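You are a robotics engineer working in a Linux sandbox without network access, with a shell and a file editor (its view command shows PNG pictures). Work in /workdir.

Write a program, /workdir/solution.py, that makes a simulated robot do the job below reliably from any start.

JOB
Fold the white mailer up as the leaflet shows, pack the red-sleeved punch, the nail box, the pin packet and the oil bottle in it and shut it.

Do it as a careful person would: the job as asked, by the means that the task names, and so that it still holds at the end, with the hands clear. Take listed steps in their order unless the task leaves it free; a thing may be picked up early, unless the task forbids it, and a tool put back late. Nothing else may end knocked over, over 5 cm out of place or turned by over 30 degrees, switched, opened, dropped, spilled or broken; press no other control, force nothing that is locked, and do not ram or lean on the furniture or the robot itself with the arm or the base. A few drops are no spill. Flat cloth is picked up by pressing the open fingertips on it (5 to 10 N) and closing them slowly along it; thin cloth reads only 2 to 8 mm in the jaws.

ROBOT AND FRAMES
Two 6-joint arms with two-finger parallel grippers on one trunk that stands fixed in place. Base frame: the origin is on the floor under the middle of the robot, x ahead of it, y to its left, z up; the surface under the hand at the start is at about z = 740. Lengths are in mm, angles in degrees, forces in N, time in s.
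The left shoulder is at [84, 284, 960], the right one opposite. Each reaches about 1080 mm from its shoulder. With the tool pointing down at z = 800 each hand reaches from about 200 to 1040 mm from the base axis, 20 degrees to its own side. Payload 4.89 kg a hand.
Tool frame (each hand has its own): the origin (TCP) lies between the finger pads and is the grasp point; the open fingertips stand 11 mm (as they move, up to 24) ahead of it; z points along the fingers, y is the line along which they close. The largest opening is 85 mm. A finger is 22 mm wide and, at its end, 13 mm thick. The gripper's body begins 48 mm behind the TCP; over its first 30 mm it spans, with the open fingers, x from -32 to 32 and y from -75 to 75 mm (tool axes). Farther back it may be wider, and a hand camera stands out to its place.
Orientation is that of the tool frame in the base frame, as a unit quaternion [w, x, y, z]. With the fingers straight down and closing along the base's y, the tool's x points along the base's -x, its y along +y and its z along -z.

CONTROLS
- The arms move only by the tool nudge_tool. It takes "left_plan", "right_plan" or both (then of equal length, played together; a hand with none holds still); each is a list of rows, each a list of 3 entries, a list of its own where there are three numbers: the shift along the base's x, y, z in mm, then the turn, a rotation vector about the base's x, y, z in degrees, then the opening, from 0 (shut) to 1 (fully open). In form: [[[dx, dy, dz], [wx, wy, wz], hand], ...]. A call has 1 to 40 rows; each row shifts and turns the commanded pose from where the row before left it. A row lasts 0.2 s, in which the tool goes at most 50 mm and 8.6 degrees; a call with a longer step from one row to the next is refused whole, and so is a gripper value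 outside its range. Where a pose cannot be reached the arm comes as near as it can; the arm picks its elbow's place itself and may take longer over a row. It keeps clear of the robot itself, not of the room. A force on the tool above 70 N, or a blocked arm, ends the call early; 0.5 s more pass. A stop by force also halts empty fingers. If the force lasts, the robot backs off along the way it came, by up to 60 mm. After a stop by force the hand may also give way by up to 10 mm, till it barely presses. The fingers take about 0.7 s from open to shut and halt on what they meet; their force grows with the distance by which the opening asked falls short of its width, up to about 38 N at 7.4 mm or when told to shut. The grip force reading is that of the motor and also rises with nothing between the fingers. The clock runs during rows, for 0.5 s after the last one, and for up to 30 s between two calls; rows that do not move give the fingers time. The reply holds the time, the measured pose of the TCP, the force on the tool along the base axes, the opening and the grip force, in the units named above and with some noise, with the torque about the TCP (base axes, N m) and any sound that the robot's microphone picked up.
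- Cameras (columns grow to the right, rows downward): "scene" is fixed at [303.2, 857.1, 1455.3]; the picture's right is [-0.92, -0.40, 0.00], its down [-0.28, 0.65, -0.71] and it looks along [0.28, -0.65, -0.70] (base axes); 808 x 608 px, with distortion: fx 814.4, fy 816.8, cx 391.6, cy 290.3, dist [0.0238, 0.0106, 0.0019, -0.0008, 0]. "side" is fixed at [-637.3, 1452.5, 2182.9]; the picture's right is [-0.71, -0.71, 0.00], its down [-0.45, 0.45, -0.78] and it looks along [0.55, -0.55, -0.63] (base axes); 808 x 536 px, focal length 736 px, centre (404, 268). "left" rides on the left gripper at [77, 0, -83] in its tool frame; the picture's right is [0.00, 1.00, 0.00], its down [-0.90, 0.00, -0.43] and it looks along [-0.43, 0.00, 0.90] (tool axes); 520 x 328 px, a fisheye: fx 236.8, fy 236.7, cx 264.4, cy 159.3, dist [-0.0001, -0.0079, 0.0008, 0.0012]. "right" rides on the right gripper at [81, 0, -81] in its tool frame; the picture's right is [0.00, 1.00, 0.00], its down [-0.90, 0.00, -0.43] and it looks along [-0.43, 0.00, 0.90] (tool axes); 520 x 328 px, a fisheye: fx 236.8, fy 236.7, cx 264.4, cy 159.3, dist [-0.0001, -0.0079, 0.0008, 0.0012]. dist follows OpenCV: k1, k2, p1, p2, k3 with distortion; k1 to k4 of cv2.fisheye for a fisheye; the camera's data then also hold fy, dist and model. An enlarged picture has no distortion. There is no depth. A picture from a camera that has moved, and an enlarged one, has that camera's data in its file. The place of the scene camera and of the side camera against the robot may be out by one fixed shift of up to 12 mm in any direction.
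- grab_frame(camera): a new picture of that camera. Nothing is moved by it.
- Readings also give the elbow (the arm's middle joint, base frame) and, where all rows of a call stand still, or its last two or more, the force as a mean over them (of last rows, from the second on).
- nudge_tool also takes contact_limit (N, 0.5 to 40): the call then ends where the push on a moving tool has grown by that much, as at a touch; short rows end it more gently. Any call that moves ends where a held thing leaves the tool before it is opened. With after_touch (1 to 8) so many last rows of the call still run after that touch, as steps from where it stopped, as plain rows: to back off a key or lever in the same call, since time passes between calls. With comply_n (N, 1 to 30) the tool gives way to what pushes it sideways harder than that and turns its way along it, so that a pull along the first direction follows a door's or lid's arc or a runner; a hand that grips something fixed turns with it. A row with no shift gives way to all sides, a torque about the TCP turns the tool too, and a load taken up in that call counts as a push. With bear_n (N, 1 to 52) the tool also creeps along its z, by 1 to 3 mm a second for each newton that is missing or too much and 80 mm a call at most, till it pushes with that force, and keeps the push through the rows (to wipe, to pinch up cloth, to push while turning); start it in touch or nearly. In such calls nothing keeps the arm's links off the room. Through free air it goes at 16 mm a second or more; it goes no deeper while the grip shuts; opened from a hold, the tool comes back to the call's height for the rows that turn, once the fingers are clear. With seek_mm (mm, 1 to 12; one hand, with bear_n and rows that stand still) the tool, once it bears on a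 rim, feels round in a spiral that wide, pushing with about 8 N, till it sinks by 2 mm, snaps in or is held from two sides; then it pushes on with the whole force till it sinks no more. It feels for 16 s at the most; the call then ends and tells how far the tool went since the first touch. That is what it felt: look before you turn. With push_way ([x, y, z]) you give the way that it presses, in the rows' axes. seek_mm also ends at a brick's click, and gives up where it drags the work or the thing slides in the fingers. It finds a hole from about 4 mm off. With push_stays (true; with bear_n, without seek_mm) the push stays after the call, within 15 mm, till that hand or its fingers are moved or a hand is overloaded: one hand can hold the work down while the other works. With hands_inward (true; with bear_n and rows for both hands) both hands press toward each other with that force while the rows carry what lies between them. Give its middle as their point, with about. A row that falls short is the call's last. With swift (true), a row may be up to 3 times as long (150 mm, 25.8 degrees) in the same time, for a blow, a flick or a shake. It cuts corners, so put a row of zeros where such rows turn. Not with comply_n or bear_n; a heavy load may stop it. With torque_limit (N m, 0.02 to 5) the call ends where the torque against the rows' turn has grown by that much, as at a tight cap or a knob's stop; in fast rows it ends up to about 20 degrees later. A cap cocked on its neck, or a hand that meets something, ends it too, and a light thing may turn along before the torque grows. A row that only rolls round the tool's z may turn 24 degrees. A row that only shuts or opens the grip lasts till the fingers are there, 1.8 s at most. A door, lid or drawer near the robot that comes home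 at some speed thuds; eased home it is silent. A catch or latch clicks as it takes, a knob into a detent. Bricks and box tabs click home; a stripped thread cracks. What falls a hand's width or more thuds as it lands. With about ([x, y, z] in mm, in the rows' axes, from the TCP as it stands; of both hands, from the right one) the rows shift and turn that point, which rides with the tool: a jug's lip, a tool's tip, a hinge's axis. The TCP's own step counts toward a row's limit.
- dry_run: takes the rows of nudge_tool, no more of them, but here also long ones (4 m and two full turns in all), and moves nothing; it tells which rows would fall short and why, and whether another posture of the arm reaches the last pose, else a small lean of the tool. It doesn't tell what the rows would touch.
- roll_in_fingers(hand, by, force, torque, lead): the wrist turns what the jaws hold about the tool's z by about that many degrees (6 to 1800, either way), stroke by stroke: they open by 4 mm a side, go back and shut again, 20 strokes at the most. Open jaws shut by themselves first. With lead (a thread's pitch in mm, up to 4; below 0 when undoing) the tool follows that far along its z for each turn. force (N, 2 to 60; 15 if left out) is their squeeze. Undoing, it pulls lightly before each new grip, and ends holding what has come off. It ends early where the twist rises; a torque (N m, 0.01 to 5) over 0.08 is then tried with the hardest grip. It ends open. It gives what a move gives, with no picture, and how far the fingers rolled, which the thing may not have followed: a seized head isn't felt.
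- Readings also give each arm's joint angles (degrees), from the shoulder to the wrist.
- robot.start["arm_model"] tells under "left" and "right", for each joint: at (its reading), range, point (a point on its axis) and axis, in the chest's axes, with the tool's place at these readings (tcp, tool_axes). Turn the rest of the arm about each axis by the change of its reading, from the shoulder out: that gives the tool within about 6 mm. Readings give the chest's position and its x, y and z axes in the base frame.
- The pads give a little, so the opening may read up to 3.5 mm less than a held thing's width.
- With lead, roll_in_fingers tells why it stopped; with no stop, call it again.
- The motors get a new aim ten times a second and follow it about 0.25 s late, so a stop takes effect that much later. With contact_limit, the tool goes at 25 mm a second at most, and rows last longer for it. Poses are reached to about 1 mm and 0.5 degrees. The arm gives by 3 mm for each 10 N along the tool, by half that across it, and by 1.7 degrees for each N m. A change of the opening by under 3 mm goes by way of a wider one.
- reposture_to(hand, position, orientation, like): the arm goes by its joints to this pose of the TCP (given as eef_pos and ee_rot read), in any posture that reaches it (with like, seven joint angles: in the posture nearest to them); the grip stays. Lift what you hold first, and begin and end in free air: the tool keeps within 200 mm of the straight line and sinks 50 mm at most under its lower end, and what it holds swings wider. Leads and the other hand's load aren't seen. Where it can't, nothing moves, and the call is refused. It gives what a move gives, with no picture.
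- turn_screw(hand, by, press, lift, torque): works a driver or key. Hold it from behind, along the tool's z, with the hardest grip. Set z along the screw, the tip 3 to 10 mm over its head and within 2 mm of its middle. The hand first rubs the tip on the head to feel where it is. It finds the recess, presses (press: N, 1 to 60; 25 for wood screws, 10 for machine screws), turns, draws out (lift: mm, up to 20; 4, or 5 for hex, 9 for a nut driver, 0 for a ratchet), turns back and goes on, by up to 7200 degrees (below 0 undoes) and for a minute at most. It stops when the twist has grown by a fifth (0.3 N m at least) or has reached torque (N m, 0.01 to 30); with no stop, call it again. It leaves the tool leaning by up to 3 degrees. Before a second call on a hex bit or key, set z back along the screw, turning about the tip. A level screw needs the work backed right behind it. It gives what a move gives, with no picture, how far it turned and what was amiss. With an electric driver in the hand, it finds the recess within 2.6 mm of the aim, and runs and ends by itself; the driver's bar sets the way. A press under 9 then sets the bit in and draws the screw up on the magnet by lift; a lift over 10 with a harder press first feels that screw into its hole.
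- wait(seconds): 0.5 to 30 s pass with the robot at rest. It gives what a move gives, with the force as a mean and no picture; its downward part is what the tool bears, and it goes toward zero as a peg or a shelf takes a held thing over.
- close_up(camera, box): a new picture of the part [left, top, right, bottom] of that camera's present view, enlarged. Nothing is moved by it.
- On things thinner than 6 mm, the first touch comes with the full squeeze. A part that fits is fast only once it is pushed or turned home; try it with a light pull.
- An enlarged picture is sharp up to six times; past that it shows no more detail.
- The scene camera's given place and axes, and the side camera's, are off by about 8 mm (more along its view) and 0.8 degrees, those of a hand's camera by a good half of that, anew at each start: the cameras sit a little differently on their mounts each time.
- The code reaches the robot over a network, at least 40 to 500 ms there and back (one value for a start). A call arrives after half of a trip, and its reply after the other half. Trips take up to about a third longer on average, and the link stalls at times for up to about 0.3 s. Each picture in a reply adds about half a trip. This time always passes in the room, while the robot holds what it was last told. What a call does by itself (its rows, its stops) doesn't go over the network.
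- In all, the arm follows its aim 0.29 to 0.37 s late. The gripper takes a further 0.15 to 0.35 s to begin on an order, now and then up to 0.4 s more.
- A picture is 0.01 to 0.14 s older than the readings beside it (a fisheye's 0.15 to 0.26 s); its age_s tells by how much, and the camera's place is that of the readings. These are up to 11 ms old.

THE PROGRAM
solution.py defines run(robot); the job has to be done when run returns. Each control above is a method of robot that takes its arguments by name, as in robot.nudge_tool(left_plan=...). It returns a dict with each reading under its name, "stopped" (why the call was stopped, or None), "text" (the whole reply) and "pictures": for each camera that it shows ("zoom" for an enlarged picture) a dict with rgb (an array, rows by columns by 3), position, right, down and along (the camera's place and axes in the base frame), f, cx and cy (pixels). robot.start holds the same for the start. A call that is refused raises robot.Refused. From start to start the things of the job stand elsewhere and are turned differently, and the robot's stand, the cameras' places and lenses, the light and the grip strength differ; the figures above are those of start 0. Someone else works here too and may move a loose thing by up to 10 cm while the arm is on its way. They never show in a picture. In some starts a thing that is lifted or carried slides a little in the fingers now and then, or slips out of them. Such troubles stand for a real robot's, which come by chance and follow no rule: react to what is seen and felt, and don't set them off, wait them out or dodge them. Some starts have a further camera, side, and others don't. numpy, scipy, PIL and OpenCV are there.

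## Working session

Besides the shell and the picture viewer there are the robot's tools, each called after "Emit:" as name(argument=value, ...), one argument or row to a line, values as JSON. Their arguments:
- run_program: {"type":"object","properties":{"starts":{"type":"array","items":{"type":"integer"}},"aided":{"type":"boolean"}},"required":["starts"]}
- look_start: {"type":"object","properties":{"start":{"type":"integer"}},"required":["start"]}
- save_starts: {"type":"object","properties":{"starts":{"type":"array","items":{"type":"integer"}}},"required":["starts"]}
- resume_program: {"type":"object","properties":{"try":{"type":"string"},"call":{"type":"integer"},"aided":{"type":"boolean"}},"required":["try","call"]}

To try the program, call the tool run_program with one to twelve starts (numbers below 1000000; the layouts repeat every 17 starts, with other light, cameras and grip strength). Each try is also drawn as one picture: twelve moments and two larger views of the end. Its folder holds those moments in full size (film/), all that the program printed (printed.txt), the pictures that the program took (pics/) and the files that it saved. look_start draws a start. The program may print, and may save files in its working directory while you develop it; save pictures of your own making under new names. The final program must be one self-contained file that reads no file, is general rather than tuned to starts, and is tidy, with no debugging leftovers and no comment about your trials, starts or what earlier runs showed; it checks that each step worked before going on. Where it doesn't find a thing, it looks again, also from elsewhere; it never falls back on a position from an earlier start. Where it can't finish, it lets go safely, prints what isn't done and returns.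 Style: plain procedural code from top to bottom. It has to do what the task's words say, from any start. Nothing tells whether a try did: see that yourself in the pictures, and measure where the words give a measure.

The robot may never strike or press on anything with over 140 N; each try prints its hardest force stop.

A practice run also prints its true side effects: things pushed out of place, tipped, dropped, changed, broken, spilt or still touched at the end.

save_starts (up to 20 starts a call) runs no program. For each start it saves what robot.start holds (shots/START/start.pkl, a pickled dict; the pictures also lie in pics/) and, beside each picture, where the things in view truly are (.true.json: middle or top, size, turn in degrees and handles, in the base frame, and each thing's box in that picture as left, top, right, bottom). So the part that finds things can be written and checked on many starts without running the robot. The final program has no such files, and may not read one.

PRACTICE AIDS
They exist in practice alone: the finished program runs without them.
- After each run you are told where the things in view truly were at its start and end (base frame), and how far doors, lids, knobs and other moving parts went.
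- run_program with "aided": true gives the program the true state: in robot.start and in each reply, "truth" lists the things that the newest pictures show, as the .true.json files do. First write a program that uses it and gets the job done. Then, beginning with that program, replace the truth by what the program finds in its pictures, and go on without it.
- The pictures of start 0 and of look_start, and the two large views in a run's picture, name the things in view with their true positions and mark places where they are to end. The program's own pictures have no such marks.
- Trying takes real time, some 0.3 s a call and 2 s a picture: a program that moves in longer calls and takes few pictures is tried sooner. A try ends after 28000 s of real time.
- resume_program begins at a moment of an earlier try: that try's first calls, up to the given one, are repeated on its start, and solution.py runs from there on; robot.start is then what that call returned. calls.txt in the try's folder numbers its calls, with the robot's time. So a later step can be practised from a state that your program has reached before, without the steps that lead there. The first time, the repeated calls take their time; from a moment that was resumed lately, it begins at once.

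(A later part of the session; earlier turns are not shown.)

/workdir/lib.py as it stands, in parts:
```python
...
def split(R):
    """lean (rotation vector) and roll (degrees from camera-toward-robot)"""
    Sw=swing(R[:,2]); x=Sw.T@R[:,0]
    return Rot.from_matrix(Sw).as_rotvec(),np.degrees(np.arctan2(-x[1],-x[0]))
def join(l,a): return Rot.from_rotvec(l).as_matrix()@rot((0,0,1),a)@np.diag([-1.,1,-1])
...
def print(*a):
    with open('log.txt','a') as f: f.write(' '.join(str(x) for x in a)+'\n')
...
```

```bash
cd /workdir && sed -n 60,144p src/dev.py | cut -c1-260; cut -c1-250 tools/res.py; ls runs/070_start4 runs/070_start4/pics; cat tools/sheet.py; ./tr 070_start4 0 100 200
```

```text
    else: s += ' ' + ' '.join(f"{ab(n)}={b.folds.get(n, 0):.0f}" for n in worked)
    log(s, ' '.join(DEV.fits)); DEV.fits = []
DEV.fits = []
def hook(name):
    def deco(g):
        f = globals()[name]
        def dev_call(*a, **k): return f(*a, **k) if now.rehearsal is not None else g(f, *a, **k)
        dev_call.__name__ = name; globals()[name] = dev_call
    return deco
def dump():
    with open('data.pkl', 'ab') as f:
        while DEV.data: pickle.dump(DEV.data.pop(0), f)
def plain(o): return {k: copy.deepcopy(v) for k, v in vars(o).items()}
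@hook('fit_mailer')
def dev_fit(f, *a, **k):
    r = f(*a, **k); DEV.fits.append(f'[{r[0]:.2f} {r[1]:.1f}]'); return r
@hook('snap')
def dev_snap(f, hand):
    v = f(hand); DEV.data.append(dict(kind='view', n=DEV.n, hand=hand, pic=v.lens, T=copy.deepcopy(DEV.T), t=DEV.t)); return v
@hook('look_at_mailer')
def dev_look(f, worked=()):
    prior = plain(now.box); prior.update(origin=now.origin, axes=now.axes)
    DEV.data.append(dict(kind='look', n=DEV.n, prior=prior, worked=list(worked), mount=copy.deepcopy(now.mount)))
    if DEV.truth:
        views = look(beside_mailer(0)); box = now.box; box.origin, box.axes = now.origin, now.axes
        search_mailer(views, box, 12, 4, 4); search_folds(views, box, list(worked)); fit_mailer(views, box, {n: 8 if n in worked else 2 for n in list(PANELS)[1:]})
        if DEV.extra: look(beside_mailer(70))
        scene_shot(); report('look', worked); now.box = true_box(); set_frame(now.box.origin, heading(now.box.axes[:, 0])); dump(); return views
    try: views = f(worked)
    finally: report('look', worked); dump()
    keep_state()
    return views
@hook('find_blank')
def dev_find(f, views=None):
    try: return f(views)
    finally: report('find'); dump()
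@hook('calibrate')
def dev_cal(f):
    DEV.data.append(dict(kind='calibrate', n=DEV.n))
    try: return f()
    finally: report('calibrate'); dump()
def thing_err(name, t):
    T = DEV.T.get(name); s = f'{name} {fm(t.centre[:2])} m{t.misfit:.1f} h{t.size[2]}'
    return s + (f" err {fm((turn(UP, T['yaw']).T @ (t.centre - T['centre']))[:2] + ({'punch': 27, 'oil bottle': 10}.get(name, 0), 0), 1)} {wrap(heading(t.way) - T['yaw']):.0f}" if T else '')
@hook('spot_thing')
def dev_spot(f, name, views, near=None):
    t = f(name, views, near)
    if t is None or near is not None: log('  spot', thing_err(name, t) if t else name + ' NONE')
    return t
@hook('map_table')
def dev_map(f, views):
    f(views); log('things', ' | '.join(thing_err(n, t) for n, t in now.things.items()))
    DEV.data.append(dict(kind='map', fixed=now.fixed, inland=now.inland, things={n: plain(t) for n, t in now.things.items()}, box=plain(now.box))); dump()
@hook('choose_place')
def dev_place(f, *a):
    v = f(*a); log('place', fm(v)); return v
@hook('shift_thing')
def dev_shift(f, *a):
    log('shift', a[0], fm(a[1][:2]), f'{heading(a[2]):.0f}'); f(*a)
@hook('withdraw')
def dev_withdraw(f):
    scene_shot(); f()
@hook('is_in_tray')
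def dev_in(f, name, views):
    v = f(name, views); T = DEV.T.get(name)
    log('in tray', name, v, f"{fm(now.axes.T @ (T['centre'] - now.origin))} y{T['yaw']} t{T['tilt']}" if T else ''); return v
@hook('make_room')
def dev_room(f):
    DEV.places = f(); return DEV.places
def keep_state():
    d = {k: copy.deepcopy(v) for k, v in vars(now).items() if k in ('mount', 'wood', 'calibrated', 'fixed', 'inland', 'origin', 'axes', 'side')}
    d.update(box=plain(now.box), things={n: plain(t) for n, t in now.things.items()}, places=getattr(DEV, 'places', None))
    with open('states.pkl', 'ab') as f: pickle.dump((DEV.n, zlib.compress(pickle.dumps(d))), f)
def restore(robot, blob, n):
    d = pickle.loads(zlib.decompress(base64.b85decode(blob))); DEV.n = n; DEV.places = d.pop('places')
    vars(now).update(robot=robot, reply=robot.start, held={}, clicks=0, rehearsal=None, **d)
    now.box = SimpleNamespace(**now.box); now.things = {n: SimpleNamespace(**t) for n, t in now.things.items()}
    now.aim = {hand: (*measured(hand), min(FULL, width(hand))) for hand in HANDS}
    return DEV.places
real_run = run
def run(robot):
    try: real_run(Proxy(robot))
    except Trouble as e: print('STOP', e); withdraw()
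    except Exception: log(traceback.format_exc()[-900:]); builtins.print('CRASH')
    dump()
"""res.py RUN CALL 'code' -> e/opt.py that resumes with the state kept last at or before CALL+8"""
import sys,glob,pickle,base64,zlib
run,call,code=sys.argv[1],int(sys.argv[2]),sys.argv[3]
S=[]
with open(glob.glob(f'runs/{run}*/states.pkl')[0],'rb') as f:
    while True:
        try: S.append(pickle.load(f))
        except EOFError: break
n,b=[s for s in S if s[0]<=call+8][-1]; print('state of call',n,[s[0] for s in S])
open('e/opt.py','w').write(f"def real_run(robot):\n    first, second, third = restore(robot, {base64.b85encode(b)!r}, {call})\n"+''.join('    '+l+'\n' for l in code.split('\n')))
runs/070_start4:
calls.txt
data.pkl
film
film.png
log.txt
pics
printed.txt
solution.py
states.pkl
trace.txt

runs/070_start4/pics:
201_left.json
201_left.png
202_right.json
202_right.png
209_scene.json
209_scene.png
210_zoom.json
210_zoom.png
212_zoom.json
212_zoom.png
214_zoom.json
214_zoom.png
216_zoom.json
216_zoom.png
218_zoom.json
218_zoom.png
220_zoom.json
220_zoom.png
222_zoom.json
222_zoom.png
224_zoom.json
224_zoom.png
226_zoom.json
226_zoom.png
228_zoom.json
228_zoom.png
230_zoom.json
230_zoom.png
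232_zoom.json
232_zoom.png
234_zoom.json
234_zoom.png
import sys,glob,os
from PIL import Image, ImageDraw
# sheet.py rundir pattern cols width [first last]
d=sys.argv[1]
if not os.path.isdir(d): d=sorted(glob.glob(f'/workdir/runs/{d}*'))[-1]
fs=sorted(glob.glob(f'{d}/pics/*{sys.argv[2]}*.png')); cols=int(sys.argv[3]); w=int(sys.argv[4])
if len(sys.argv)>5: fs=[f for f in fs if int(sys.argv[5])<=int(os.path.basename(f).split('_')[0])<=int(sys.argv[6])]
ims=[Image.open(f) for f in fs]; h=int(w*ims[0].size[1]/ims[0].size[0])
W=Image.new('RGB',(cols*w,h*((len(ims)+cols-1)//cols)))
for j,(f,im) in enumerate(zip(fs,ims)):
    im=im.resize((w,h),Image.LANCZOS); ImageDraw.Draw(im).text((3,3),os.path.basename(f)[:-4],fill=(255,255,0)); W.paste(im,((j%cols)*w,(j//cols)*h))
W.save('/workdir/v/s.png'); print(d,len(fs),W.size)
```

```bash
cd /workdir && python3 tools/sheet.py 070_start4 zoom 4 480; cat runs/070_start4/trace.txt | cut -c1-260; cat tr; ./tr 069_start4 150 190 230
```

```text
/workdir/runs/070_start4 13 (1920, 1444)
161 go_to:646<look:655<look_at_mailer:702 |L -186,-49,296 w84.8 F1,-1,0 |R 193,-29,294 w85.4 F0,0,0 M0,1,1 y-92 t0 lfe90 lo90 lt85 rfe86 ri-2
164 hold_left_wall:904<real_run:1678<run:1665 |L -107,-14,86 w34.1 F0,-0,-0 |r 190,-32,294 w85.4 F1,0,0 M-2,0,1 y-92 t0 fr85 ba86 lfe90 lbe90 lo90 lt85 li94
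165 feel_along:256<hold_left_wall:905<real_run:1678 |L -107,-8,51 w34.1 F-0,-0,0 |r 190,-32,294 w85.4 F0,-0,1 M-2,0,1 y-92 t0 fr85 ba86 lfe90 lbe90 lo90 lt85 li94
166 hold_left_wall:906<real_run:1678<run:1665 |L -105,0,21 w9.5 F-0,0,0 |r 190,-32,294 w85.4 F1,-0,-1 M-1,-1,2 y-92 t0 fr85 ba86 lfe90 lbe90 lo90 lt85 li95
167 bear:262<hold_left_wall:908<real_run:1678 |L -105,1,21 w9.5 F-2,-6,23 |r 190,-33,294 w85.4 F0,-1,0 M0,-1,1 y-92 t0 fr85 ba86 lfe90 lbe90 lo90 lt85 li95
168 real_run:1679<run:1665 |l -105,1,21 w9.5 F-2,-5,19 |R 249,0,40 w0.2 F-1,-0,-0 M0,0,1 y-92 t0 fr85 ba86 lfe90 lbe90 lo90 lt85 li95 ri-2
169 real_run:1682<run:1665 |l -105,1,21 w9.5 F-1,-4,18 |R 214,-1,49 w0.2 F8,-2,7 M0,0,1 y-92 t0 fr85 lfe90 lbe90 lo90 lt85 li95 ro44 ri-3
170 real_run:1682<run:1665 |l -105,1,21 w9.5 F-1,-4,18 |R 200,-1,65 w0.2 F6,-0,6 M0,0,1 y-92 t0 lfe90 lbe90 lo90 lt85 li95 ro70 rt-14 ri-18
171 real_run:1682<run:1665 |l -105,1,21 w9.5 F-1,-5,21 |R 186,-2,72 w0.2 F3,2,5 M0,0,1 y-92 t0 lfe90 lbe90 lo90 lt85 li95 ro84 rt-15 ri-28
172 real_run:1682<run:1665 |l -105,1,21 w9.5 F-1,-5,19 |R 176,-1,81 w0.2 F5,1,7 M0,0,1 y-92 t0 lfe90 lbe90 lo90 lt85 li95 ro90 rt-11 ri-31
173 real_run:1682<run:1665 |l -105,1,21 w9.5 F-2,-4,19 |R 168,-1,89 w19.3 F3,0,10 M0,0,1 y-92 t0 lfe90 lbe90 lo90 lt85 li95 ro90 ri-18
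174 real_run:1682<run:1665 |l -106,-0,20 w9.5 F-2,-4,20 |R 163,-1,92 w38.7 F1,-0,0 M0,0,1 y-92 t0 lfe90 lbe90 lo90 lt85 li95 ro90 rt5 ri-4
175 real_run:1682<run:1665 |l -106,-0,20 w9.5 F-3,-5,21 |R 143,-1,96 w38.7 F-0,0,0 M0,0,2 y-92 t0 lfe90 lbe90 lo90 lt85 li95 rfe90 ro90 rt4 ri-5
176 real_run:1682<run:1665 |l -106,-0,19 w9.5 F-3,-6,20 |R 132,-2,96 w38.1 F1,1,-1 M0,0,2 y-92 t1 lfe90 lbe90 lo90 lt86 li95 rfe90 ro90 rt9 ri4
177 real_run:1682<run:1665 |l -106,-0,20 w9.5 F-2,-3,20 |R 124,-1,93 w38.4 F2,-1,1 M0,0,2 y-92 t0 lfe90 lbe90 lo90 lt86 li95 rfe90 ro90 rt12 ri14
178 real_run:1682<run:1665 |l -106,-0,19 w9.5 F-1,-3,18 |R 120,1,86 w39.1 F2,-1,4 M0,0,1 y-92 t0 lfe90 lbe90 lo90 lt86 li95 rfe90 ro90 rt19 ri20
179 real_run:1682<run:1665 |l -106,0,19 w9.5 F-2,-3,20 |R 115,1,80 w38.6 F2,-0,4 M0,0,1 y-92 t0 lfe90 lbe90 lo90 lt86 li95 rfe90 ro90 rt35 ri20
180 real_run:1682<run:1665 |l -106,0,19 w9.5 F-2,-3,21 |R 113,0,74 w38.7 F-0,0,5 M0,0,1 y-92 t0 lfe90 lbe90 lo90 lt86 li95 rfe90 ro90 rt51 ri20
181 real_run:1682<run:1665 |l -106,0,19 w9.5 F-2,-3,16 |R 113,1,67 w38.7 F-1,1,4 M0,0,1 y-92 t0 lfe90 lbe90 lo90 lt86 li95 rfe89 rbe89 ro89 rt68 ri19
#!/bin/bash
awk -v a=$2 -v b=$3 '$1>=a && $1<=b' /workdir/runs/$1*/trace.txt | grep -v "go_to" | sed -E 's/<(work_through|run|take_to):[0-9]+//g; s/-0,/0,/g; s/\|[lr] [-0-9]+,[-0-9]+,(29|30)[0-9] w[0-9.]+ F[-0-9,]+ //' | cut -c1-${4:-200}
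150 bear:262<roll_side:950<attempt:311 |L -120,1,61 w40.0 F6,-5,22 |r 106,26,26 w2.8 F0,0,7 M0,3,1 y-91 t0 lfe88 lbe88 lo79 lt90 li12 rfe85 rbe89 ro41
151 roll_side:953<attempt:311 |L -87,-2,44 w58.4 F0,1,3 |r 106,26,26 w2.8 F0,-3,8 M0,3,1 y-91 t0 lfe90 lbe90 lo90 lt96 li18 rfe85 rbe90 ro41 ri-5
152 roll_side:957<attempt:311 |L -99,-1,15 w30.3 F3,0,6 |r 106,26,26 w2.8 F0,-2,9 M0,3,1 y-90 t0 lfe90 lbe90 lo90 lt96 li64 rfe85 rbe90 ro41 ri-5
153 roll_side:960<attempt:311 |L -107,-2,20 w9.5 F4,1,-0 |r 103,25,25 w3.1 F-4,0,8 M-2,3,2 y-91 t0 lfe90 lbe90 lo90 lt79 li101 rfe85 rbe89 ro41 ri-5
154 roll_side:963<attempt:311 |L -108,-2,18 w9.5 F2,-3,15 |r 103,25,25 w3.1 F-4,-1,7 M-2,3,1 y-91 t0 lfe90 lbe90 lo90 lt79 li101 rfe85 rbe89 ro41 ri-5
155 roll_side:965<attempt:311 |L -106,-1,67 w0.0 F0,0,0 |r 104,25,25 w3.1 F-2,-1,8 M-2,6,2 y-92 t0 lfe90 lbe90 lo90 lt81 li98 rfe85 rbe88 ro41 ri-5
156 bear:262<roll_side:968<attempt:311 |L -106,-1,65 w0.0 F-1,-1,10 |r 104,25,25 w3.1 F-3,-1,8 M-2,6,1 y-92 t0 lfe90 lbe90 lo90 lt82 li98 rfe85 rbe88 ro41 ri-5
157 bear:262<roll_side:968<attempt:311 |L -106,-1,65 w0.0 F0,-3,20 |r 104,25,25 w3.1 F-2,0,6 M-2,6,1 y-92 t0 lfe90 lbe90 lo90 lt92 li88 rfe85 rbe88 ro41 ri-5
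158 roll_side:969<attempt:311 |L -105,-2,81 w0.0 F0,0,0 |r 105,25,25 w3.1 F-2,-2,8 M-2,6,2 y-92 t0 lfe90 lo90 lt92 li88 rfe85 rbe88 ro41 ri-5
159 let_go:286<roll_side:970<attempt:311 |l -104,-2,81 w0.0 F0,-1,0 |R 106,26,132 w14.2 F0,-1,0 M-2,8,1 y-93 t0 lfe90 lbe90 lo90 lt92 li88 ri-5
163 hold_left_wall:901<roll_side:944<attempt:311 |L -107,-16,83 w34.3 F0,1,0 M0,1,1 y-93 t0 fr85 ba86 lfe90 lbe90 lo90 lt92 li88
164 feel_along:256<hold_left_wall:902<roll_side:944 |L -108,-8,48 w34.3 F-1,0,0 M0,1,1 y-93 t0 fr85 ba86 lfe90 lbe90 lo90 lt92 li88
165 hold_left_wall:903<roll_side:944<attempt:311 |L -105,0,19 w9.7 F0,0,-0 M-1,1,2 y-93 t0 fr85 ba86 lfe90 lbe90 lo90 lt92 li89
166 bear:262<hold_left_wall:905<roll_side:944 |L -105,0,19 w9.7 F-2,-4,21 M-1,1,1 y-93 t0 fr85 ba86 lfe90 lbe90 lo90 lt92 li89
167 roll_side:946<attempt:311 |l -105,1,19 w9.7 F1,-3,19 |R 121,0,68 w42.7 F1,-2,4 M0,2,1 y-93 t0 lfe90 lbe90 lo90 lt92 li89 rfe86 rbe85 ro62 rt45 ri24
168 bear:262<roll_side:950<attempt:311 |l -105,1,19 w9.7 F-1,-2,22 |R 125,0,53 w44.2 F12,-7,17 M0,2,1 y-93 t0 lfe90 lbe90 lo90 lt92 li89 rfe86 rbe83 ro50 rt96 ri-9
171 withdraw:302 |L -109,-9,97 w25.3 F-5,0,-2 |r 122,0,34 w40.3 F4,1,4 M-24,-4,43 y-90 t23 lfe90 lbe90 lo90 lt90 li89 rfe89 rbe88 ro42 rt106 ri10
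172 withdraw:302 |L -105,-8,119 w28.5 F-4,1,-6 |r 122,0,34 w40.1 F2,-1,6 M-30,-3,56 y-90 t28 lfe90 lbe90 lo89 lt90 li89 rfe85 rbe82 ro38 rt107 ri10
173 withdraw:302 |l -101,-8,120 w19.8 F0,0,-0 |R 122,0,142 w49.6 F0,0,-1 M-6,-8,5 y-95 t3 lfe90 lbe90 lo90 lt91 li89 rt64
178 hold_left_wall:901<roll_side:944<attempt:311 |L -105,-16,86 w33.7 F1,-1,1 M-1,1,1 y-95 t0 fr85 ba86 lfe90 lbe90 lo90 lt91 li89
179 feel_along:256<hold_left_wall:902<roll_side:944 |L -104,-8,52 w33.7 F1,0,1 M-1,1,1 y-95 t0 fr85 ba86 lfe90 lbe90 lo90 lt91 li89
180 hold_left_wall:903<roll_side:944<attempt:311 |L -104,1,20 w9.5 F0,0,-1 M2,0,2 y-96 t0 fr85 ba86 lfe90 lbe90 lo90 lt91 li90
181 bear:262<hold_left_wall:905<roll_side:944 |L -104,0,19 w9.5 F-2,-5,23 M2,0,2 y-96 t0 fr85 ba86 lfe90 lbe90 lo90 lt91 li90
182 roll_side:946<attempt:311 |l -104,1,19 w9.5 F0,-4,19 |R 123,-3,67 w38.7 F-1,0,2 M2,0,1 y-96 t0 lfe90 lbe90 lo90 lt91 li90 rfe85 rbe85 ro59 rt98 ri9
183 bear:262<roll_side:950<attempt:311 |l -104,1,19 w9.5 F-1,-4,22 |R 120,-2,64 w40.3 F-3,-6,24 M2,0,1 y-96 t0 lfe90 lbe90 lo90 lt91 li90 rfe90 rbe89 ro62 rt91 ri18
184 roll_side:953<attempt:311 |l -105,1,19 w9.5 F-2,-2,18 |R 90,1,60 w63.0 F10,-7,37 M2,1,1 y-96 t0 lfe90 lbe90 lo90 lt91 li90 rfe106 rbe106 ro66 rt110 ri-7
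185 roll_side:957<attempt:311 |l -105,1,19 w9.5 F0,-3,21 |R 98,2,33 w87.7 F-2,3,13 M2,1,1 y-96 t0 lfe90 lbe90 lo90 lt91 li90 rfe122 rbe122 ro69 rt92 ri16
186 roll_side:960<attempt:311 |l -104,2,14 w9.3 F0,1,21 |R 106,2,39 w87.0 F0,1,11 M2,1,1 y-96 t0 lfe90 lbe90 lo90 lt91 li89 rfe89 rbe88 ro62 rt95 ri15
188 withdraw:302 |L -102,-7,114 w19.6 F1,0,1 |r 106,2,39 w87.0 F3,-1,12 M2,1,1 y-96 t0 lo90 lt90 li89 rfe90 rbe88 ro62 rt95 ri14
189 withdraw:302 |l -102,-7,113 w19.6 F0,0,1 |R 106,1,59 w85.5 F-1,-4,13 M-19,0,1 y-96 t0 lo90 lt90 li89 rfe101 rbe100 ro66 rt93 ri16
190 withdraw:302 |l -102,-7,113 w19.6 F1,0,-0 |R 107,0,145 w85.1 F0,0,-0 M-36,0,1 y-96 t0 lfe90 lbe90 lo90 lt90 li89 rt65 ri2
```

View /workdir/v/s.png

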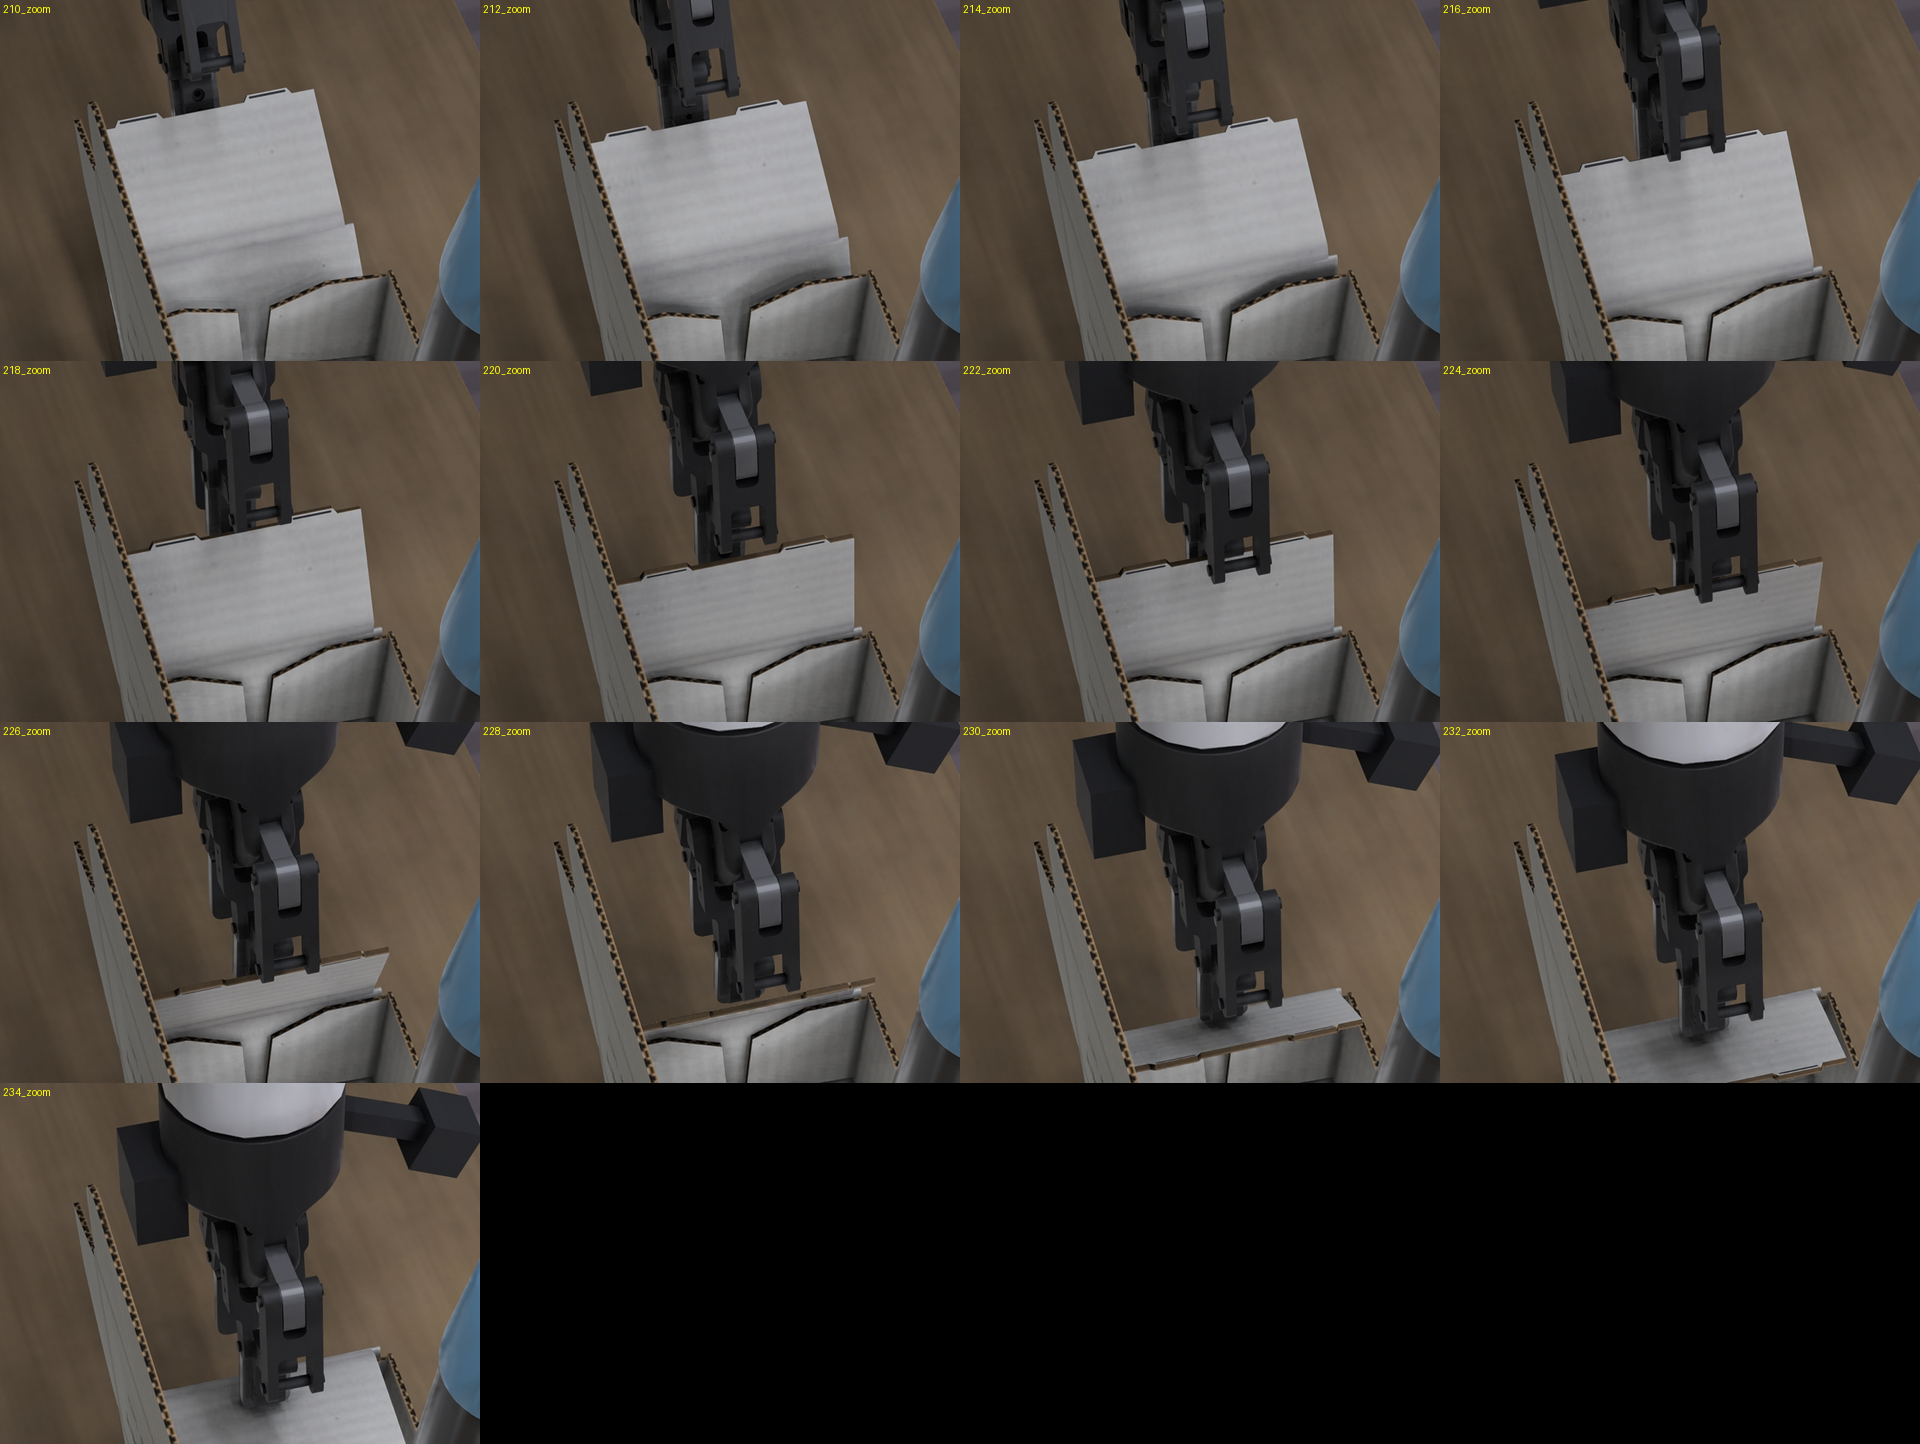

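```bash
cd /workdir && for r in 067_start0 068_start3 068_start5 069_start6 069_start11 069_start9 069_start16; do echo == $r; grep -E "^[0-9]+ (bear:262<)?roll_side" runs/$r/trace.txt | awk '{print}' | grep -E "roll_side:(9[0-9][0-9]|[0-9]+)" | python3 -c "
import sys,re
L=[l.rstrip() for l in sys.stdin]
last=-9;k=0
for l in L:
    n=int(l.split()[0])
    k=0 if n-last>3 else k+1
    last=n
    if k<3:
        m=re.findall(r'\|([LR] [^|M]*)',l); print(n,k,m[0] if m else '',' '.join(x for x in l.split(' M')[1].split()[3:] if re.match(r'(fr|ba|[lr][oti])-?\d',x)))
"; done
```

```text
== 067_start0
158 0 L -122,0,67 w38.8 F1,3,5  lo87 lt66 li20 ro46 ri-13
159 1 L -119,-1,60 w40.9 F7,-4,21  lo86 lt89 li22 ro46 ri-13
160 2 L -88,-0,44 w58.0 F-1,-0,1  lo90 lt92 li22 ro46 ri-13
176 0 R 122,1,67 w38.7 F-0,1,4  lo90 lt89 li92 ro86 rt70 ri19
177 1 R 117,-0,59 w40.4 F-8,-2,21  lo90 lt89 li92 ro86 rt88 ri27
178 2 R 88,-1,40 w57.8 F-0,-0,2  lo90 lt89 li92 ro90 rt94 ri23
== 068_start3
150 0 L -122,1,69 w38.5 F0,-0,6  lo89 lt68 li9 ro47
151 1 L -119,1,61 w40.3 F7,-0,22  lo87 lt94 li8 ro47
152 2 L -88,-3,41 w58.3 F-1,-1,3  lo90 lt97 li20 ro47 ri-14
168 0 R 121,0,69 w38.7 F-0,2,5  lo90 lt92 li89 ro88 rt60 ri19
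169 1 R 118,-0,60 w41.3 F-8,-3,22  lo90 lt92 li89 ro86 rt93 ri15
170 2 R 87,-1,42 w57.4 F0,1,1  lo90 lt92 li89 ro90 rt96 ri19
== 068_start5
141 0 L -124,1,68 w38.8 F-1,1,5  lo90 lt36 li10 ro45
142 1 L -123,-0,49 w40.0 F-2,-2,8  lo90 lt51 li12 ro45 ri-14
143 2 L -87,0,45 w60.0 F-1,-0,3  lo90 lt88 li12 ro45 ri-14
161 0 L -86,-0,42 w56.4 F-0,-1,1  lo84 lt70 li52 ro45
162 1 L -96,-1,16 w30.4 F1,1,2  lo89 lt90 li68 ro45
163 2 L -105,-1,22 w9.1 F0,-1,-3  lo90 lt71 li109 ro45
177 0 R 120,1,67 w38.7 F-1,0,4  lo90 lt89 li92 ro87 rt67 ri20
178 1 R 117,-1,60 w40.4 F-7,-3,21  lo90 lt89 li92 ro86 rt89 ri22
179 2 R 88,0,43 w57.8 F-0,0,2  lo90 lt89 li92 ro90 rt93 ri22
== 069_start6
154 0 L -123,1,67 w38.0 F-0,-0,3  lo80 lt76 li18 ro45
155 1 L -120,-1,62 w40.4 F6,-4,22  lo79 lt86 li19 ro45 ri-15
156 2 L -87,-2,42 w57.7 F-0,0,2  lo90 lt96 li20 ro45 ri-15
172 0 R 122,-1,65 w38.6 F-0,-1,3  lo90 lt87 li93 ro80 rt82 ri18
173 1 R 118,-1,60 w41.3 F-8,-3,22  lo90 lt87 li93 ro79 rt86 ri21
174 2 R 86,-2,42 w57.3 F1,0,2  lo90 lt87 li93 ro90 rt94 ri21
== 069_start11
== 069_start9
140 0 L -123,0,65 w38.2 F1,0,4  lo80 lt78 li21 ro42
141 1 L -118,-1,60 w41.6 F7,-5,21  lo80 lt82 li26 ro42
142 2 L -89,-0,41 w57.6 F-0,-0,2  lo90 lt92 li25 ro42
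158 0 R 122,-2,67 w37.9 F0,1,3  lo90 lt89 li92 ro80 rt81 ri10
159 1 R 118,-1,61 w40.9 F-6,-4,22  lo90 lt89 li92 ro80 rt90 ri13
160 2 R 87,-0,42 w57.6 F-1,0,2  lo90 lt89 li92 ro90 rt98 ri17
== 069_start16
196 0 L -120,1,67 w38.1 F1,0,4  lo81 lt74 li20 ro46 rt-2
197 1 L -118,2,61 w41.5 F7,-5,22  lo80 lt81 li26 ro46 rt-2
198 2 L -87,-1,45 w57.4 F1,-1,1  lo90 lt90 li25 ro46 rt-2 ri-15
214 0 R 123,1,65 w39.7 F-0,1,2  lo90 lt84 li96 ro58 rt13 ri101
215 1 R 121,1,60 w42.7 F-8,-5,21  lo90 lt85 li96 ro60 rt12 ri106
216 2 R 121,-0,65 w42.3 F0,0,2  lo90 lt85 li96 ro67 rt10 ri106
230 0 R 85,2,44 w59.9 F1,-3,5  lo90 lt85 li96 ro85 ri94
231 1 R 92,1,23 w56.8 F-5,-2,9  lo90 lt85 li96 ro79 ri120
232 2 R 99,0,26 w56.8 F-16,1,-1  lo90 lt85 li96 ro78 ri119
243 0 R 86,0,44 w59.9 F1,-1,2  lo90 lt83 li98 ro86 ri103
244 1 R 91,1,24 w52.9 F-12,0,10  lo90 lt83 li98 ro83 ri125
245 2 R 96,0,25 w52.4 F-20,-0,-0  lo90 lt83 li97 ro83 ri125
```

```bash
cd /workdir && ./tr 069_start16 150 215 210 | head -50; ./lg 069_start16 200 | tail -22
```

```text
150 hold_front_wall:835<raise_side:882<attempt:311 |R 42,-65,80 w40.4 F0,0,0 M0,0,1 y-87 t0 fr83 ba79 lfe69 rfe74 rbe68
151 feel_along:256<hold_front_wall:836<raise_side:882 |R 40,-63,46 w40.4 F0,0,0 M0,0,1 y-87 t0 fr83 ba79 lfe69 rfe74 rbe68
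152 hold_front_wall:837<raise_side:882<attempt:311 |R 40,-61,7 w2.6 F0,0,3 M0,-1,1 y-87 t0 fr80 ba79 lfe69 rfe74 rbe68
153 bear:262<hold_front_wall:838<raise_side:882 |R 39,-61,7 w2.6 F4,-4,20 M0,-1,1 y-87 t0 fr80 ba79 lfe69 rfe74 rbe68
154 raise_side:885<attempt:311 |L -261,-13,15 w0.1 F0,-1,0 |R 35,-60,27 w2.6 F0,0,0 M-4,0,20 y-87 t8 fr74 ba79 lfe69 rfe74 rbe69 ro3
155 raise_side:887<attempt:311 |L -217,-15,12 w0.1 F-2,0,1 |r 36,-60,27 w2.6 F1,0,0 M-3,0,20 y-87 t8 fr74 ba79 lfe69 lbe66 rfe74 rbe69 ro3
156 raise_side:888<attempt:311 |l -217,-15,12 w0.1 F-1,0,-1 |R 40,-61,6 w3.4 F-1,-1,4 M0,0,1 y-87 t0 fr80 ba79 lfe69 lbe66 lo11 lt6 li5 rfe74 rbe69
157 bear:262<raise_side:889<attempt:311 |l -217,-15,12 w0.1 F0,2,-0 |R 40,-61,6 w3.4 F2,-4,19 M0,0,2 y-87 t0 fr79 ba79 lfe69 lbe66 lo11 lt6 li5 rfe74 rbe69
158 raise_side:890<attempt:311 |L -245,-16,105 w0.1 F0,0,0 |r 41,-58,3 w3.4 F6,-1,19 M3,1,2 y-87 t0 fr79 ba73 lfe86 lo48 li-12 rfe74 rbe69
159 raise_side:890<attempt:311 |L -243,-15,112 w0.1 F0,0,1 |r 41,-58,3 w3.4 F5,-1,19 M3,1,2 y-87 t0 fr79 ba73 lfe86 lo48 li-12 rfe74 rbe69
160 raise_side:892<attempt:311 |l -243,-15,112 w0.1 F0,0,-0 |R 39,-63,4 w2.6 F0,-1,1 M1,-2,2 y-87 t1 fr91 ba73 lfe87 lo47 li-12 rfe74 rbe69
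161 let_go:286<raise_side:894<attempt:311 |l -243,-15,112 w0.1 F0,-1,0 |R 42,-59,113 w33.9 F0,-1,0 M1,0,1 y-86 t0 fr83 ba73 lo47 li-13 rfe74 rbe69
165 park:290<carry_tray:976<attempt:311 |R 502,-139,308 w85.4 F-1,0,0 M0,1,1 y-86 t0 fr83 ba73 lfe86 lbe81 lo47 li-13
166 hold_front_wall:835<carry_tray:977<attempt:311 |L -39,-65,80 w40.0 F0,-1,0 M0,1,1 y-86 t0 fr83 ba73 lfe86 lbe81 lo47 li-13 rfe74
167 feel_along:256<hold_front_wall:836<carry_tray:977 |L -40,-61,45 w40.0 F0,0,-1 M0,1,1 y-86 t0 fr83 ba73 lfe86 lbe81 lo47 li-13 rfe74
168 hold_front_wall:837<carry_tray:977<attempt:311 |L -40,-61,9 w3.3 F0,-1,3 M-1,0,1 y-86 t0 fr85 ba73 lfe86 lbe81 lo47 li-13 rfe74 rbe69
169 bear:262<hold_front_wall:838<carry_tray:977 |L -40,-61,9 w2.7 F-3,-3,20 M-1,0,2 y-86 t0 fr85 ba73 lfe86 lbe81 lo47 li-13 rfe74 rbe69
170 carry_tray:978<attempt:311 |L -40,-62,18 w2.7 F-1,0,-0 M0,-2,7 y-86 t5 fr78 ba73 lfe86 lbe81 lo47 li-13 rfe74 rbe69
171 carry_tray:980<attempt:311 |L -40,-59,10 w2.7 F1,0,0 M0,1,2 y-90 t0 fr85 ba73 lfe86 lbe81 lo47 li-13 rfe74 rbe69
172 let_go:286<carry_tray:981<attempt:311 |L -42,-61,120 w34.2 F0,-1,-0 M-1,1,1 y-90 t0 fr83 ba74 lfe86 lbe81 lo47 li-13
176 hold_front_wall:835<raise_side:882<attempt:311 |L -39,-62,82 w40.2 F0,1,-0 M1,1,1 y-90 t0 fr83 ba74 lfe86 lbe81 lo47 li-13 rfe74
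177 feel_along:256<hold_front_wall:836<raise_side:882 |L -42,-63,46 w40.2 F0,0,1 M1,1,1 y-90 t0 fr83 ba74 lfe86 lbe81 lo47 li-13 rfe74
178 hold_front_wall:837<raise_side:882<attempt:311 |L -38,-61,10 w2.7 F0,0,5 M1,0,1 y-90 t0 fr80 ba74 lfe86 lbe81 lo47 li-13 rfe74 rbe69
179 bear:262<hold_front_wall:838<raise_side:882 |L -38,-61,9 w2.7 F-3,-4,19 M1,0,2 y-90 t0 fr80 ba74 lfe86 lbe81 lo47 li-13 rfe74 rbe69
180 raise_side:885<attempt:311 |L -37,-61,30 w2.7 F0,0,-1 |R 262,-13,12 w0.1 F1,0,-0 M5,0,20 y-90 t9 fr73 ba74 lfe85 lbe81 lo47 li-13
181 raise_side:887<attempt:311 |l -38,-61,29 w2.7 F-4,-2,0 |R 217,-16,12 w0.1 F3,0,1 M3,0,19 y-90 t9 fr73 lfe85 lbe81 lo47 rfe74 rbe69
182 raise_side:888<attempt:311 |L -39,-61,8 w3.3 F0,0,1 |r 215,-16,12 w0.1 F0,0,-1 M1,1,1 y-90 t0 fr80 lfe85 lbe81 lo47 rfe74 rbe69 ro11 rt6 ri5
183 bear:262<raise_side:889<attempt:311 |L -39,-61,8 w2.7 F-2,-3,20 |r 215,-16,12 w0.1 F1,1,-0 M1,1,2 y-90 t0 fr80 lfe85 lbe81 lo47 rfe74 rbe69 ro11 rt6 ri5
184 raise_side:890<attempt:311 |l -41,-60,7 w3.3 F-5,0,19 |R 246,-16,105 w0.1 F0,0,0 M-2,1,2 y-89 t0 fr79 ba71 lfe85 lbe81 lo47 li-13 rfe89 rt-2 ri-15
185 raise_side:890<attempt:311 |l -41,-59,7 w3.3 F-5,-1,19 |R 244,-15,110 w0.1 F1,1,-0 M-2,1,2 y-89 t0 fr79 ba71 lfe85 lbe81 lo47 li-13 rfe89 rt-2 ri-15
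186 raise_side:892<attempt:311 |L -41,-61,7 w2.8 F2,0,4 |r 244,-15,111 w0.1 F0,0,0 M-2,-1,1 y-90 t0 fr91 ba71 lfe88 lbe81 lo47 li-13 rfe89 rt-2 ri-15
187 let_go:286<raise_side:894<attempt:311 |L -38,-60,118 w34.2 F-1,0,1 |r 244,-15,111 w0.1 F-1,0,-0 M-2,2,1 y-90 t0 fr83 lfe86 lbe81 lo47 li-13 ro48 rt-2 ri-15
191 hold_back_ear:917<roll_side:944<attempt:311 |R 110,15,89 w31.6 F1,-1,-1 M0,0,1 y-90 t0 fr83 ba71 rfe88 rbe81 ro48 rt-2 ri-15
192 feel_along:256<hold_back_ear:918<roll_side:944 |R 110,28,34 w31.6 F0,0,-1 M0,0,1 y-90 t0 fr83 ba71 rfe88 rbe81 ro47 rt-2 ri-15
193 hold_back_ear:919<roll_side:944<attempt:311 |R 105,31,32 w3.0 F-1,0,0 M0,1,2 y-91 t0 fr83 ba71 rfe88 rbe90 ro46 rt-2 ri-15
194 hold_back_ear:921<roll_side:944<attempt:311 |R 107,22,24 w3.0 F0,0,0 M-1,2,2 y-92 t0 fr83 ba85 rfe88 rbe89 ro46 rt-2 ri-15
195 bear:262<hold_back_ear:922<roll_side:944 |R 105,23,24 w3.2 F2,-2,8 M-1,2,2 y-91 t0 fr83 ba86 rfe88 rbe89 ro46 rt-2 ri-15
196 roll_side:946<attempt:311 |L -120,1,67 w38.1 F1,0,4 |r 106,23,22 w2.7 F1,-2,8 M0,1,1 y-90 t0 lfe88 lbe88 lo81 lt74 li20 rfe88 rbe90 ro46 rt-2
197 bear:262<roll_side:950<attempt:311 |L -118,2,61 w41.5 F7,-5,22 |r 106,23,22 w2.7 F0,-1,7 M0,1,1 y-90 t0 lfe88 lbe88 lo80 lt81 li26 rfe88 rbe90 ro46 rt-2
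198 roll_side:953<attempt:311 |L -87,-1,45 w57.4 F1,-1,1 |r 105,23,21 w2.7 F0,-4,6 M0,1,1 y-90 t0 lfe92 lbe90 lo90 lt90 li25 rfe88 rbe90 ro46 rt-2 ri-15
199 roll_side:957<attempt:311 |L -98,-4,15 w29.9 F2,1,1 |r 105,24,21 w3.2 F0,-2,6 M0,1,1 y-90 t0 lfe90 lbe90 lo89 lt96 li64 rfe88 rbe90 ro46 rt-2 ri-15
200 roll_side:960<attempt:311 |L -105,1,20 w9.2 F0,-1,-1 |r 104,24,21 w2.5 F0,-1,8 M-1,4,2 y-91 t1 lfe90 lbe90 lo90 lt70 li110 rfe88 rbe89 ro46 rt-2 ri-15
201 roll_side:963<attempt:311 |L -105,0,19 w9.2 F2,0,9 |r 104,24,20 w2.5 F0,1,8 M-1,4,1 y-91 t0 lfe90 lbe90 lo90 lt71 li109 rfe88 rbe89 ro46 rt-2 ri-15
202 roll_side:965<attempt:311 |L -103,0,69 w0.0 F-1,0,1 |r 105,23,19 w3.0 F-1,-2,8 M-1,4,2 y-91 t0 lfe90 lbe90 lo90 lt77 li103 rfe88 rbe89 ro46 rt-2
203 bear:262<roll_side:968<attempt:311 |L -102,0,65 w0.0 F3,0,10 |r 105,23,19 w3.0 F-1,-1,6 M-1,4,1 y-91 t0 lfe90 lbe90 lo90 lt81 li99 rfe88 rbe89 ro46 rt-2
204 bear:262<roll_side:968<attempt:311 |L -102,1,64 w0.0 F2,-4,20 |r 105,23,19 w3.0 F-2,0,8 M-1,4,1 y-91 t0 lfe90 lbe90 lo90 lt84 li95 rfe88 rbe89 ro46 rt-2
205 roll_side:969<attempt:311 |L -104,-3,83 w0.0 F0,-1,1 |r 105,23,19 w3.0 F-1,-1,7 M-1,4,2 y-91 t0 lfe90 lo90 lt84 li95 rfe88 rbe89 ro46 rt-2 ri-15
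206 let_go:286<roll_side:970<attempt:311 |l -104,-3,83 w0.0 F0,-1,-1 |R 103,21,122 w13.8 F0,0,-0 M3,4,1 y-91 t0 lfe90 lbe90 lo90 lt84 li95 rbe87 rt-2
210 hold_left_wall:901<roll_side:944<attempt:311 |L -105,-15,84 w34.3 F0,0,-0 M0,1,1 y-91 t0 fr84 ba91 lfe90 lbe90 lo90 lt84 li95
211 feel_along:256<hold_left_wall:902<roll_side:944 |L -104,-7,50 w34.3 F-1,-1,1 M0,1,1 y-91 t0 fr84 ba91 lfe90 lbe90 lo90 lt84 li95
236 789s    * go_to:645<look:654<look_at_mailer:701  hardest press of base, trunk or arm so far: 91 N
238 789s look at 506,36 -89.9 err -0.3,-0.1,-0.5 0.1 lt=90/82 li=89/97 ro=46/66 rt=86/1 ri=89/71 [0.93 0.7]
239 793s    * hold_left_wall:901<roll_side:944<attempt:311  hardest press of base, trunk or arm so far: 91 N
240 795s    * feel_along:256<hold_left_wall:902<roll_side:944  hardest press of base, trunk or arm so far: 91 N
241 799s    * hold_left_wall:903<roll_side:944<attempt:311  hardest press of base, trunk or arm so far: 91 N
242 801s    * bear:262<hold_left_wall:905<roll_side:944  hardest press of base, trunk or arm so far: 91 N
243 808s    * roll_side:955<attempt:311<work_through:1444  hardest press of base, trunk or arm so far: 91 N
244 811s    * roll_side:957<attempt:311<work_through:1444  hardest press of base, trunk or arm so far: 91 N
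245 816s    * roll_side:960<attempt:311<work_through:1444  hardest press of base, trunk or arm so far: 91 N
245 816s PRINT roll_side: the right hand missed the double wall
247 820s    * withdraw:302  hardest press of base, trunk or arm so far: 91 N
248 823s    * withdraw:302  hardest press of base, trunk or arm so far: 91 N
249 826s    * go_to:645<look:654<look_at_mailer:701  hardest press of base, trunk or arm so far: 91 N
252 831s    * go_to:645<look:654<look_at_mailer:701  hardest press of base, trunk or arm so far: 91 N
255 837s    * go_to:645<look:654<look_at_mailer:701  hardest press of base, trunk or arm so far: 91 N
257 837s look at 509,-83 -78.8 err -1.9,-0.4,-0.4 0.2 lt=89/83 li=89/96 ro=33/53 rt=63/-1 ri=13/73 [0.30 2.7] [0.22 2.0] [0.93 0.7]
258 837s PRINT Stopped because not folded far enough: right outer, right inner. Not done: folding the mailer, packing the punch, packing the nail box, packing the pin packet, packing the oil bottle, s
withdraw: stopped in row 7 (right hand): the arm was blocked (hand on something outside); the commanded pose is now the measured one
roll_side: the right hand missed the double wall
roll_side: the right hand missed the double wall
roll_side: the right hand missed the double wall
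Stopped because not folded far enough: right outer, right inner. Not done: folding the mailer, packing the punch, packing the nail box, packing the pin packet, packing the oil bottle, shutting the lid.
```

```bash
cd /workdir && cat runs/070_start4/pics/216_zoom.json | head -c 900; echo; sed -n '205,236p' runs/070_start4/calls.txt | cut -c1-200; python3 - <<'E'
from PIL import Image
ims=[Image.open(f'runs/070_start4/pics/{n}_zoom.png') for n in (210,216,222,232)]
print(ims[0].size)
w,h=ims[0].size
W=Image.new('RGB',(2*w,2*h))
for j,im in enumerate(ims): W.paste(im,((j%2)*w,(j//2)*h))
W.save('v/s.png')
E
```

```text
{"position": [797.0, 614.9, 1668.0], "right": [-0.9564, 0.2921, 0.0], "down": [0.252, 0.8252, -0.5055], "along": [-0.1476, -0.4834, -0.8628], "f": 4142.0, "cx": 422.7, "cy": 1152.6, "age_s": 0.077}
(808, 609)
```

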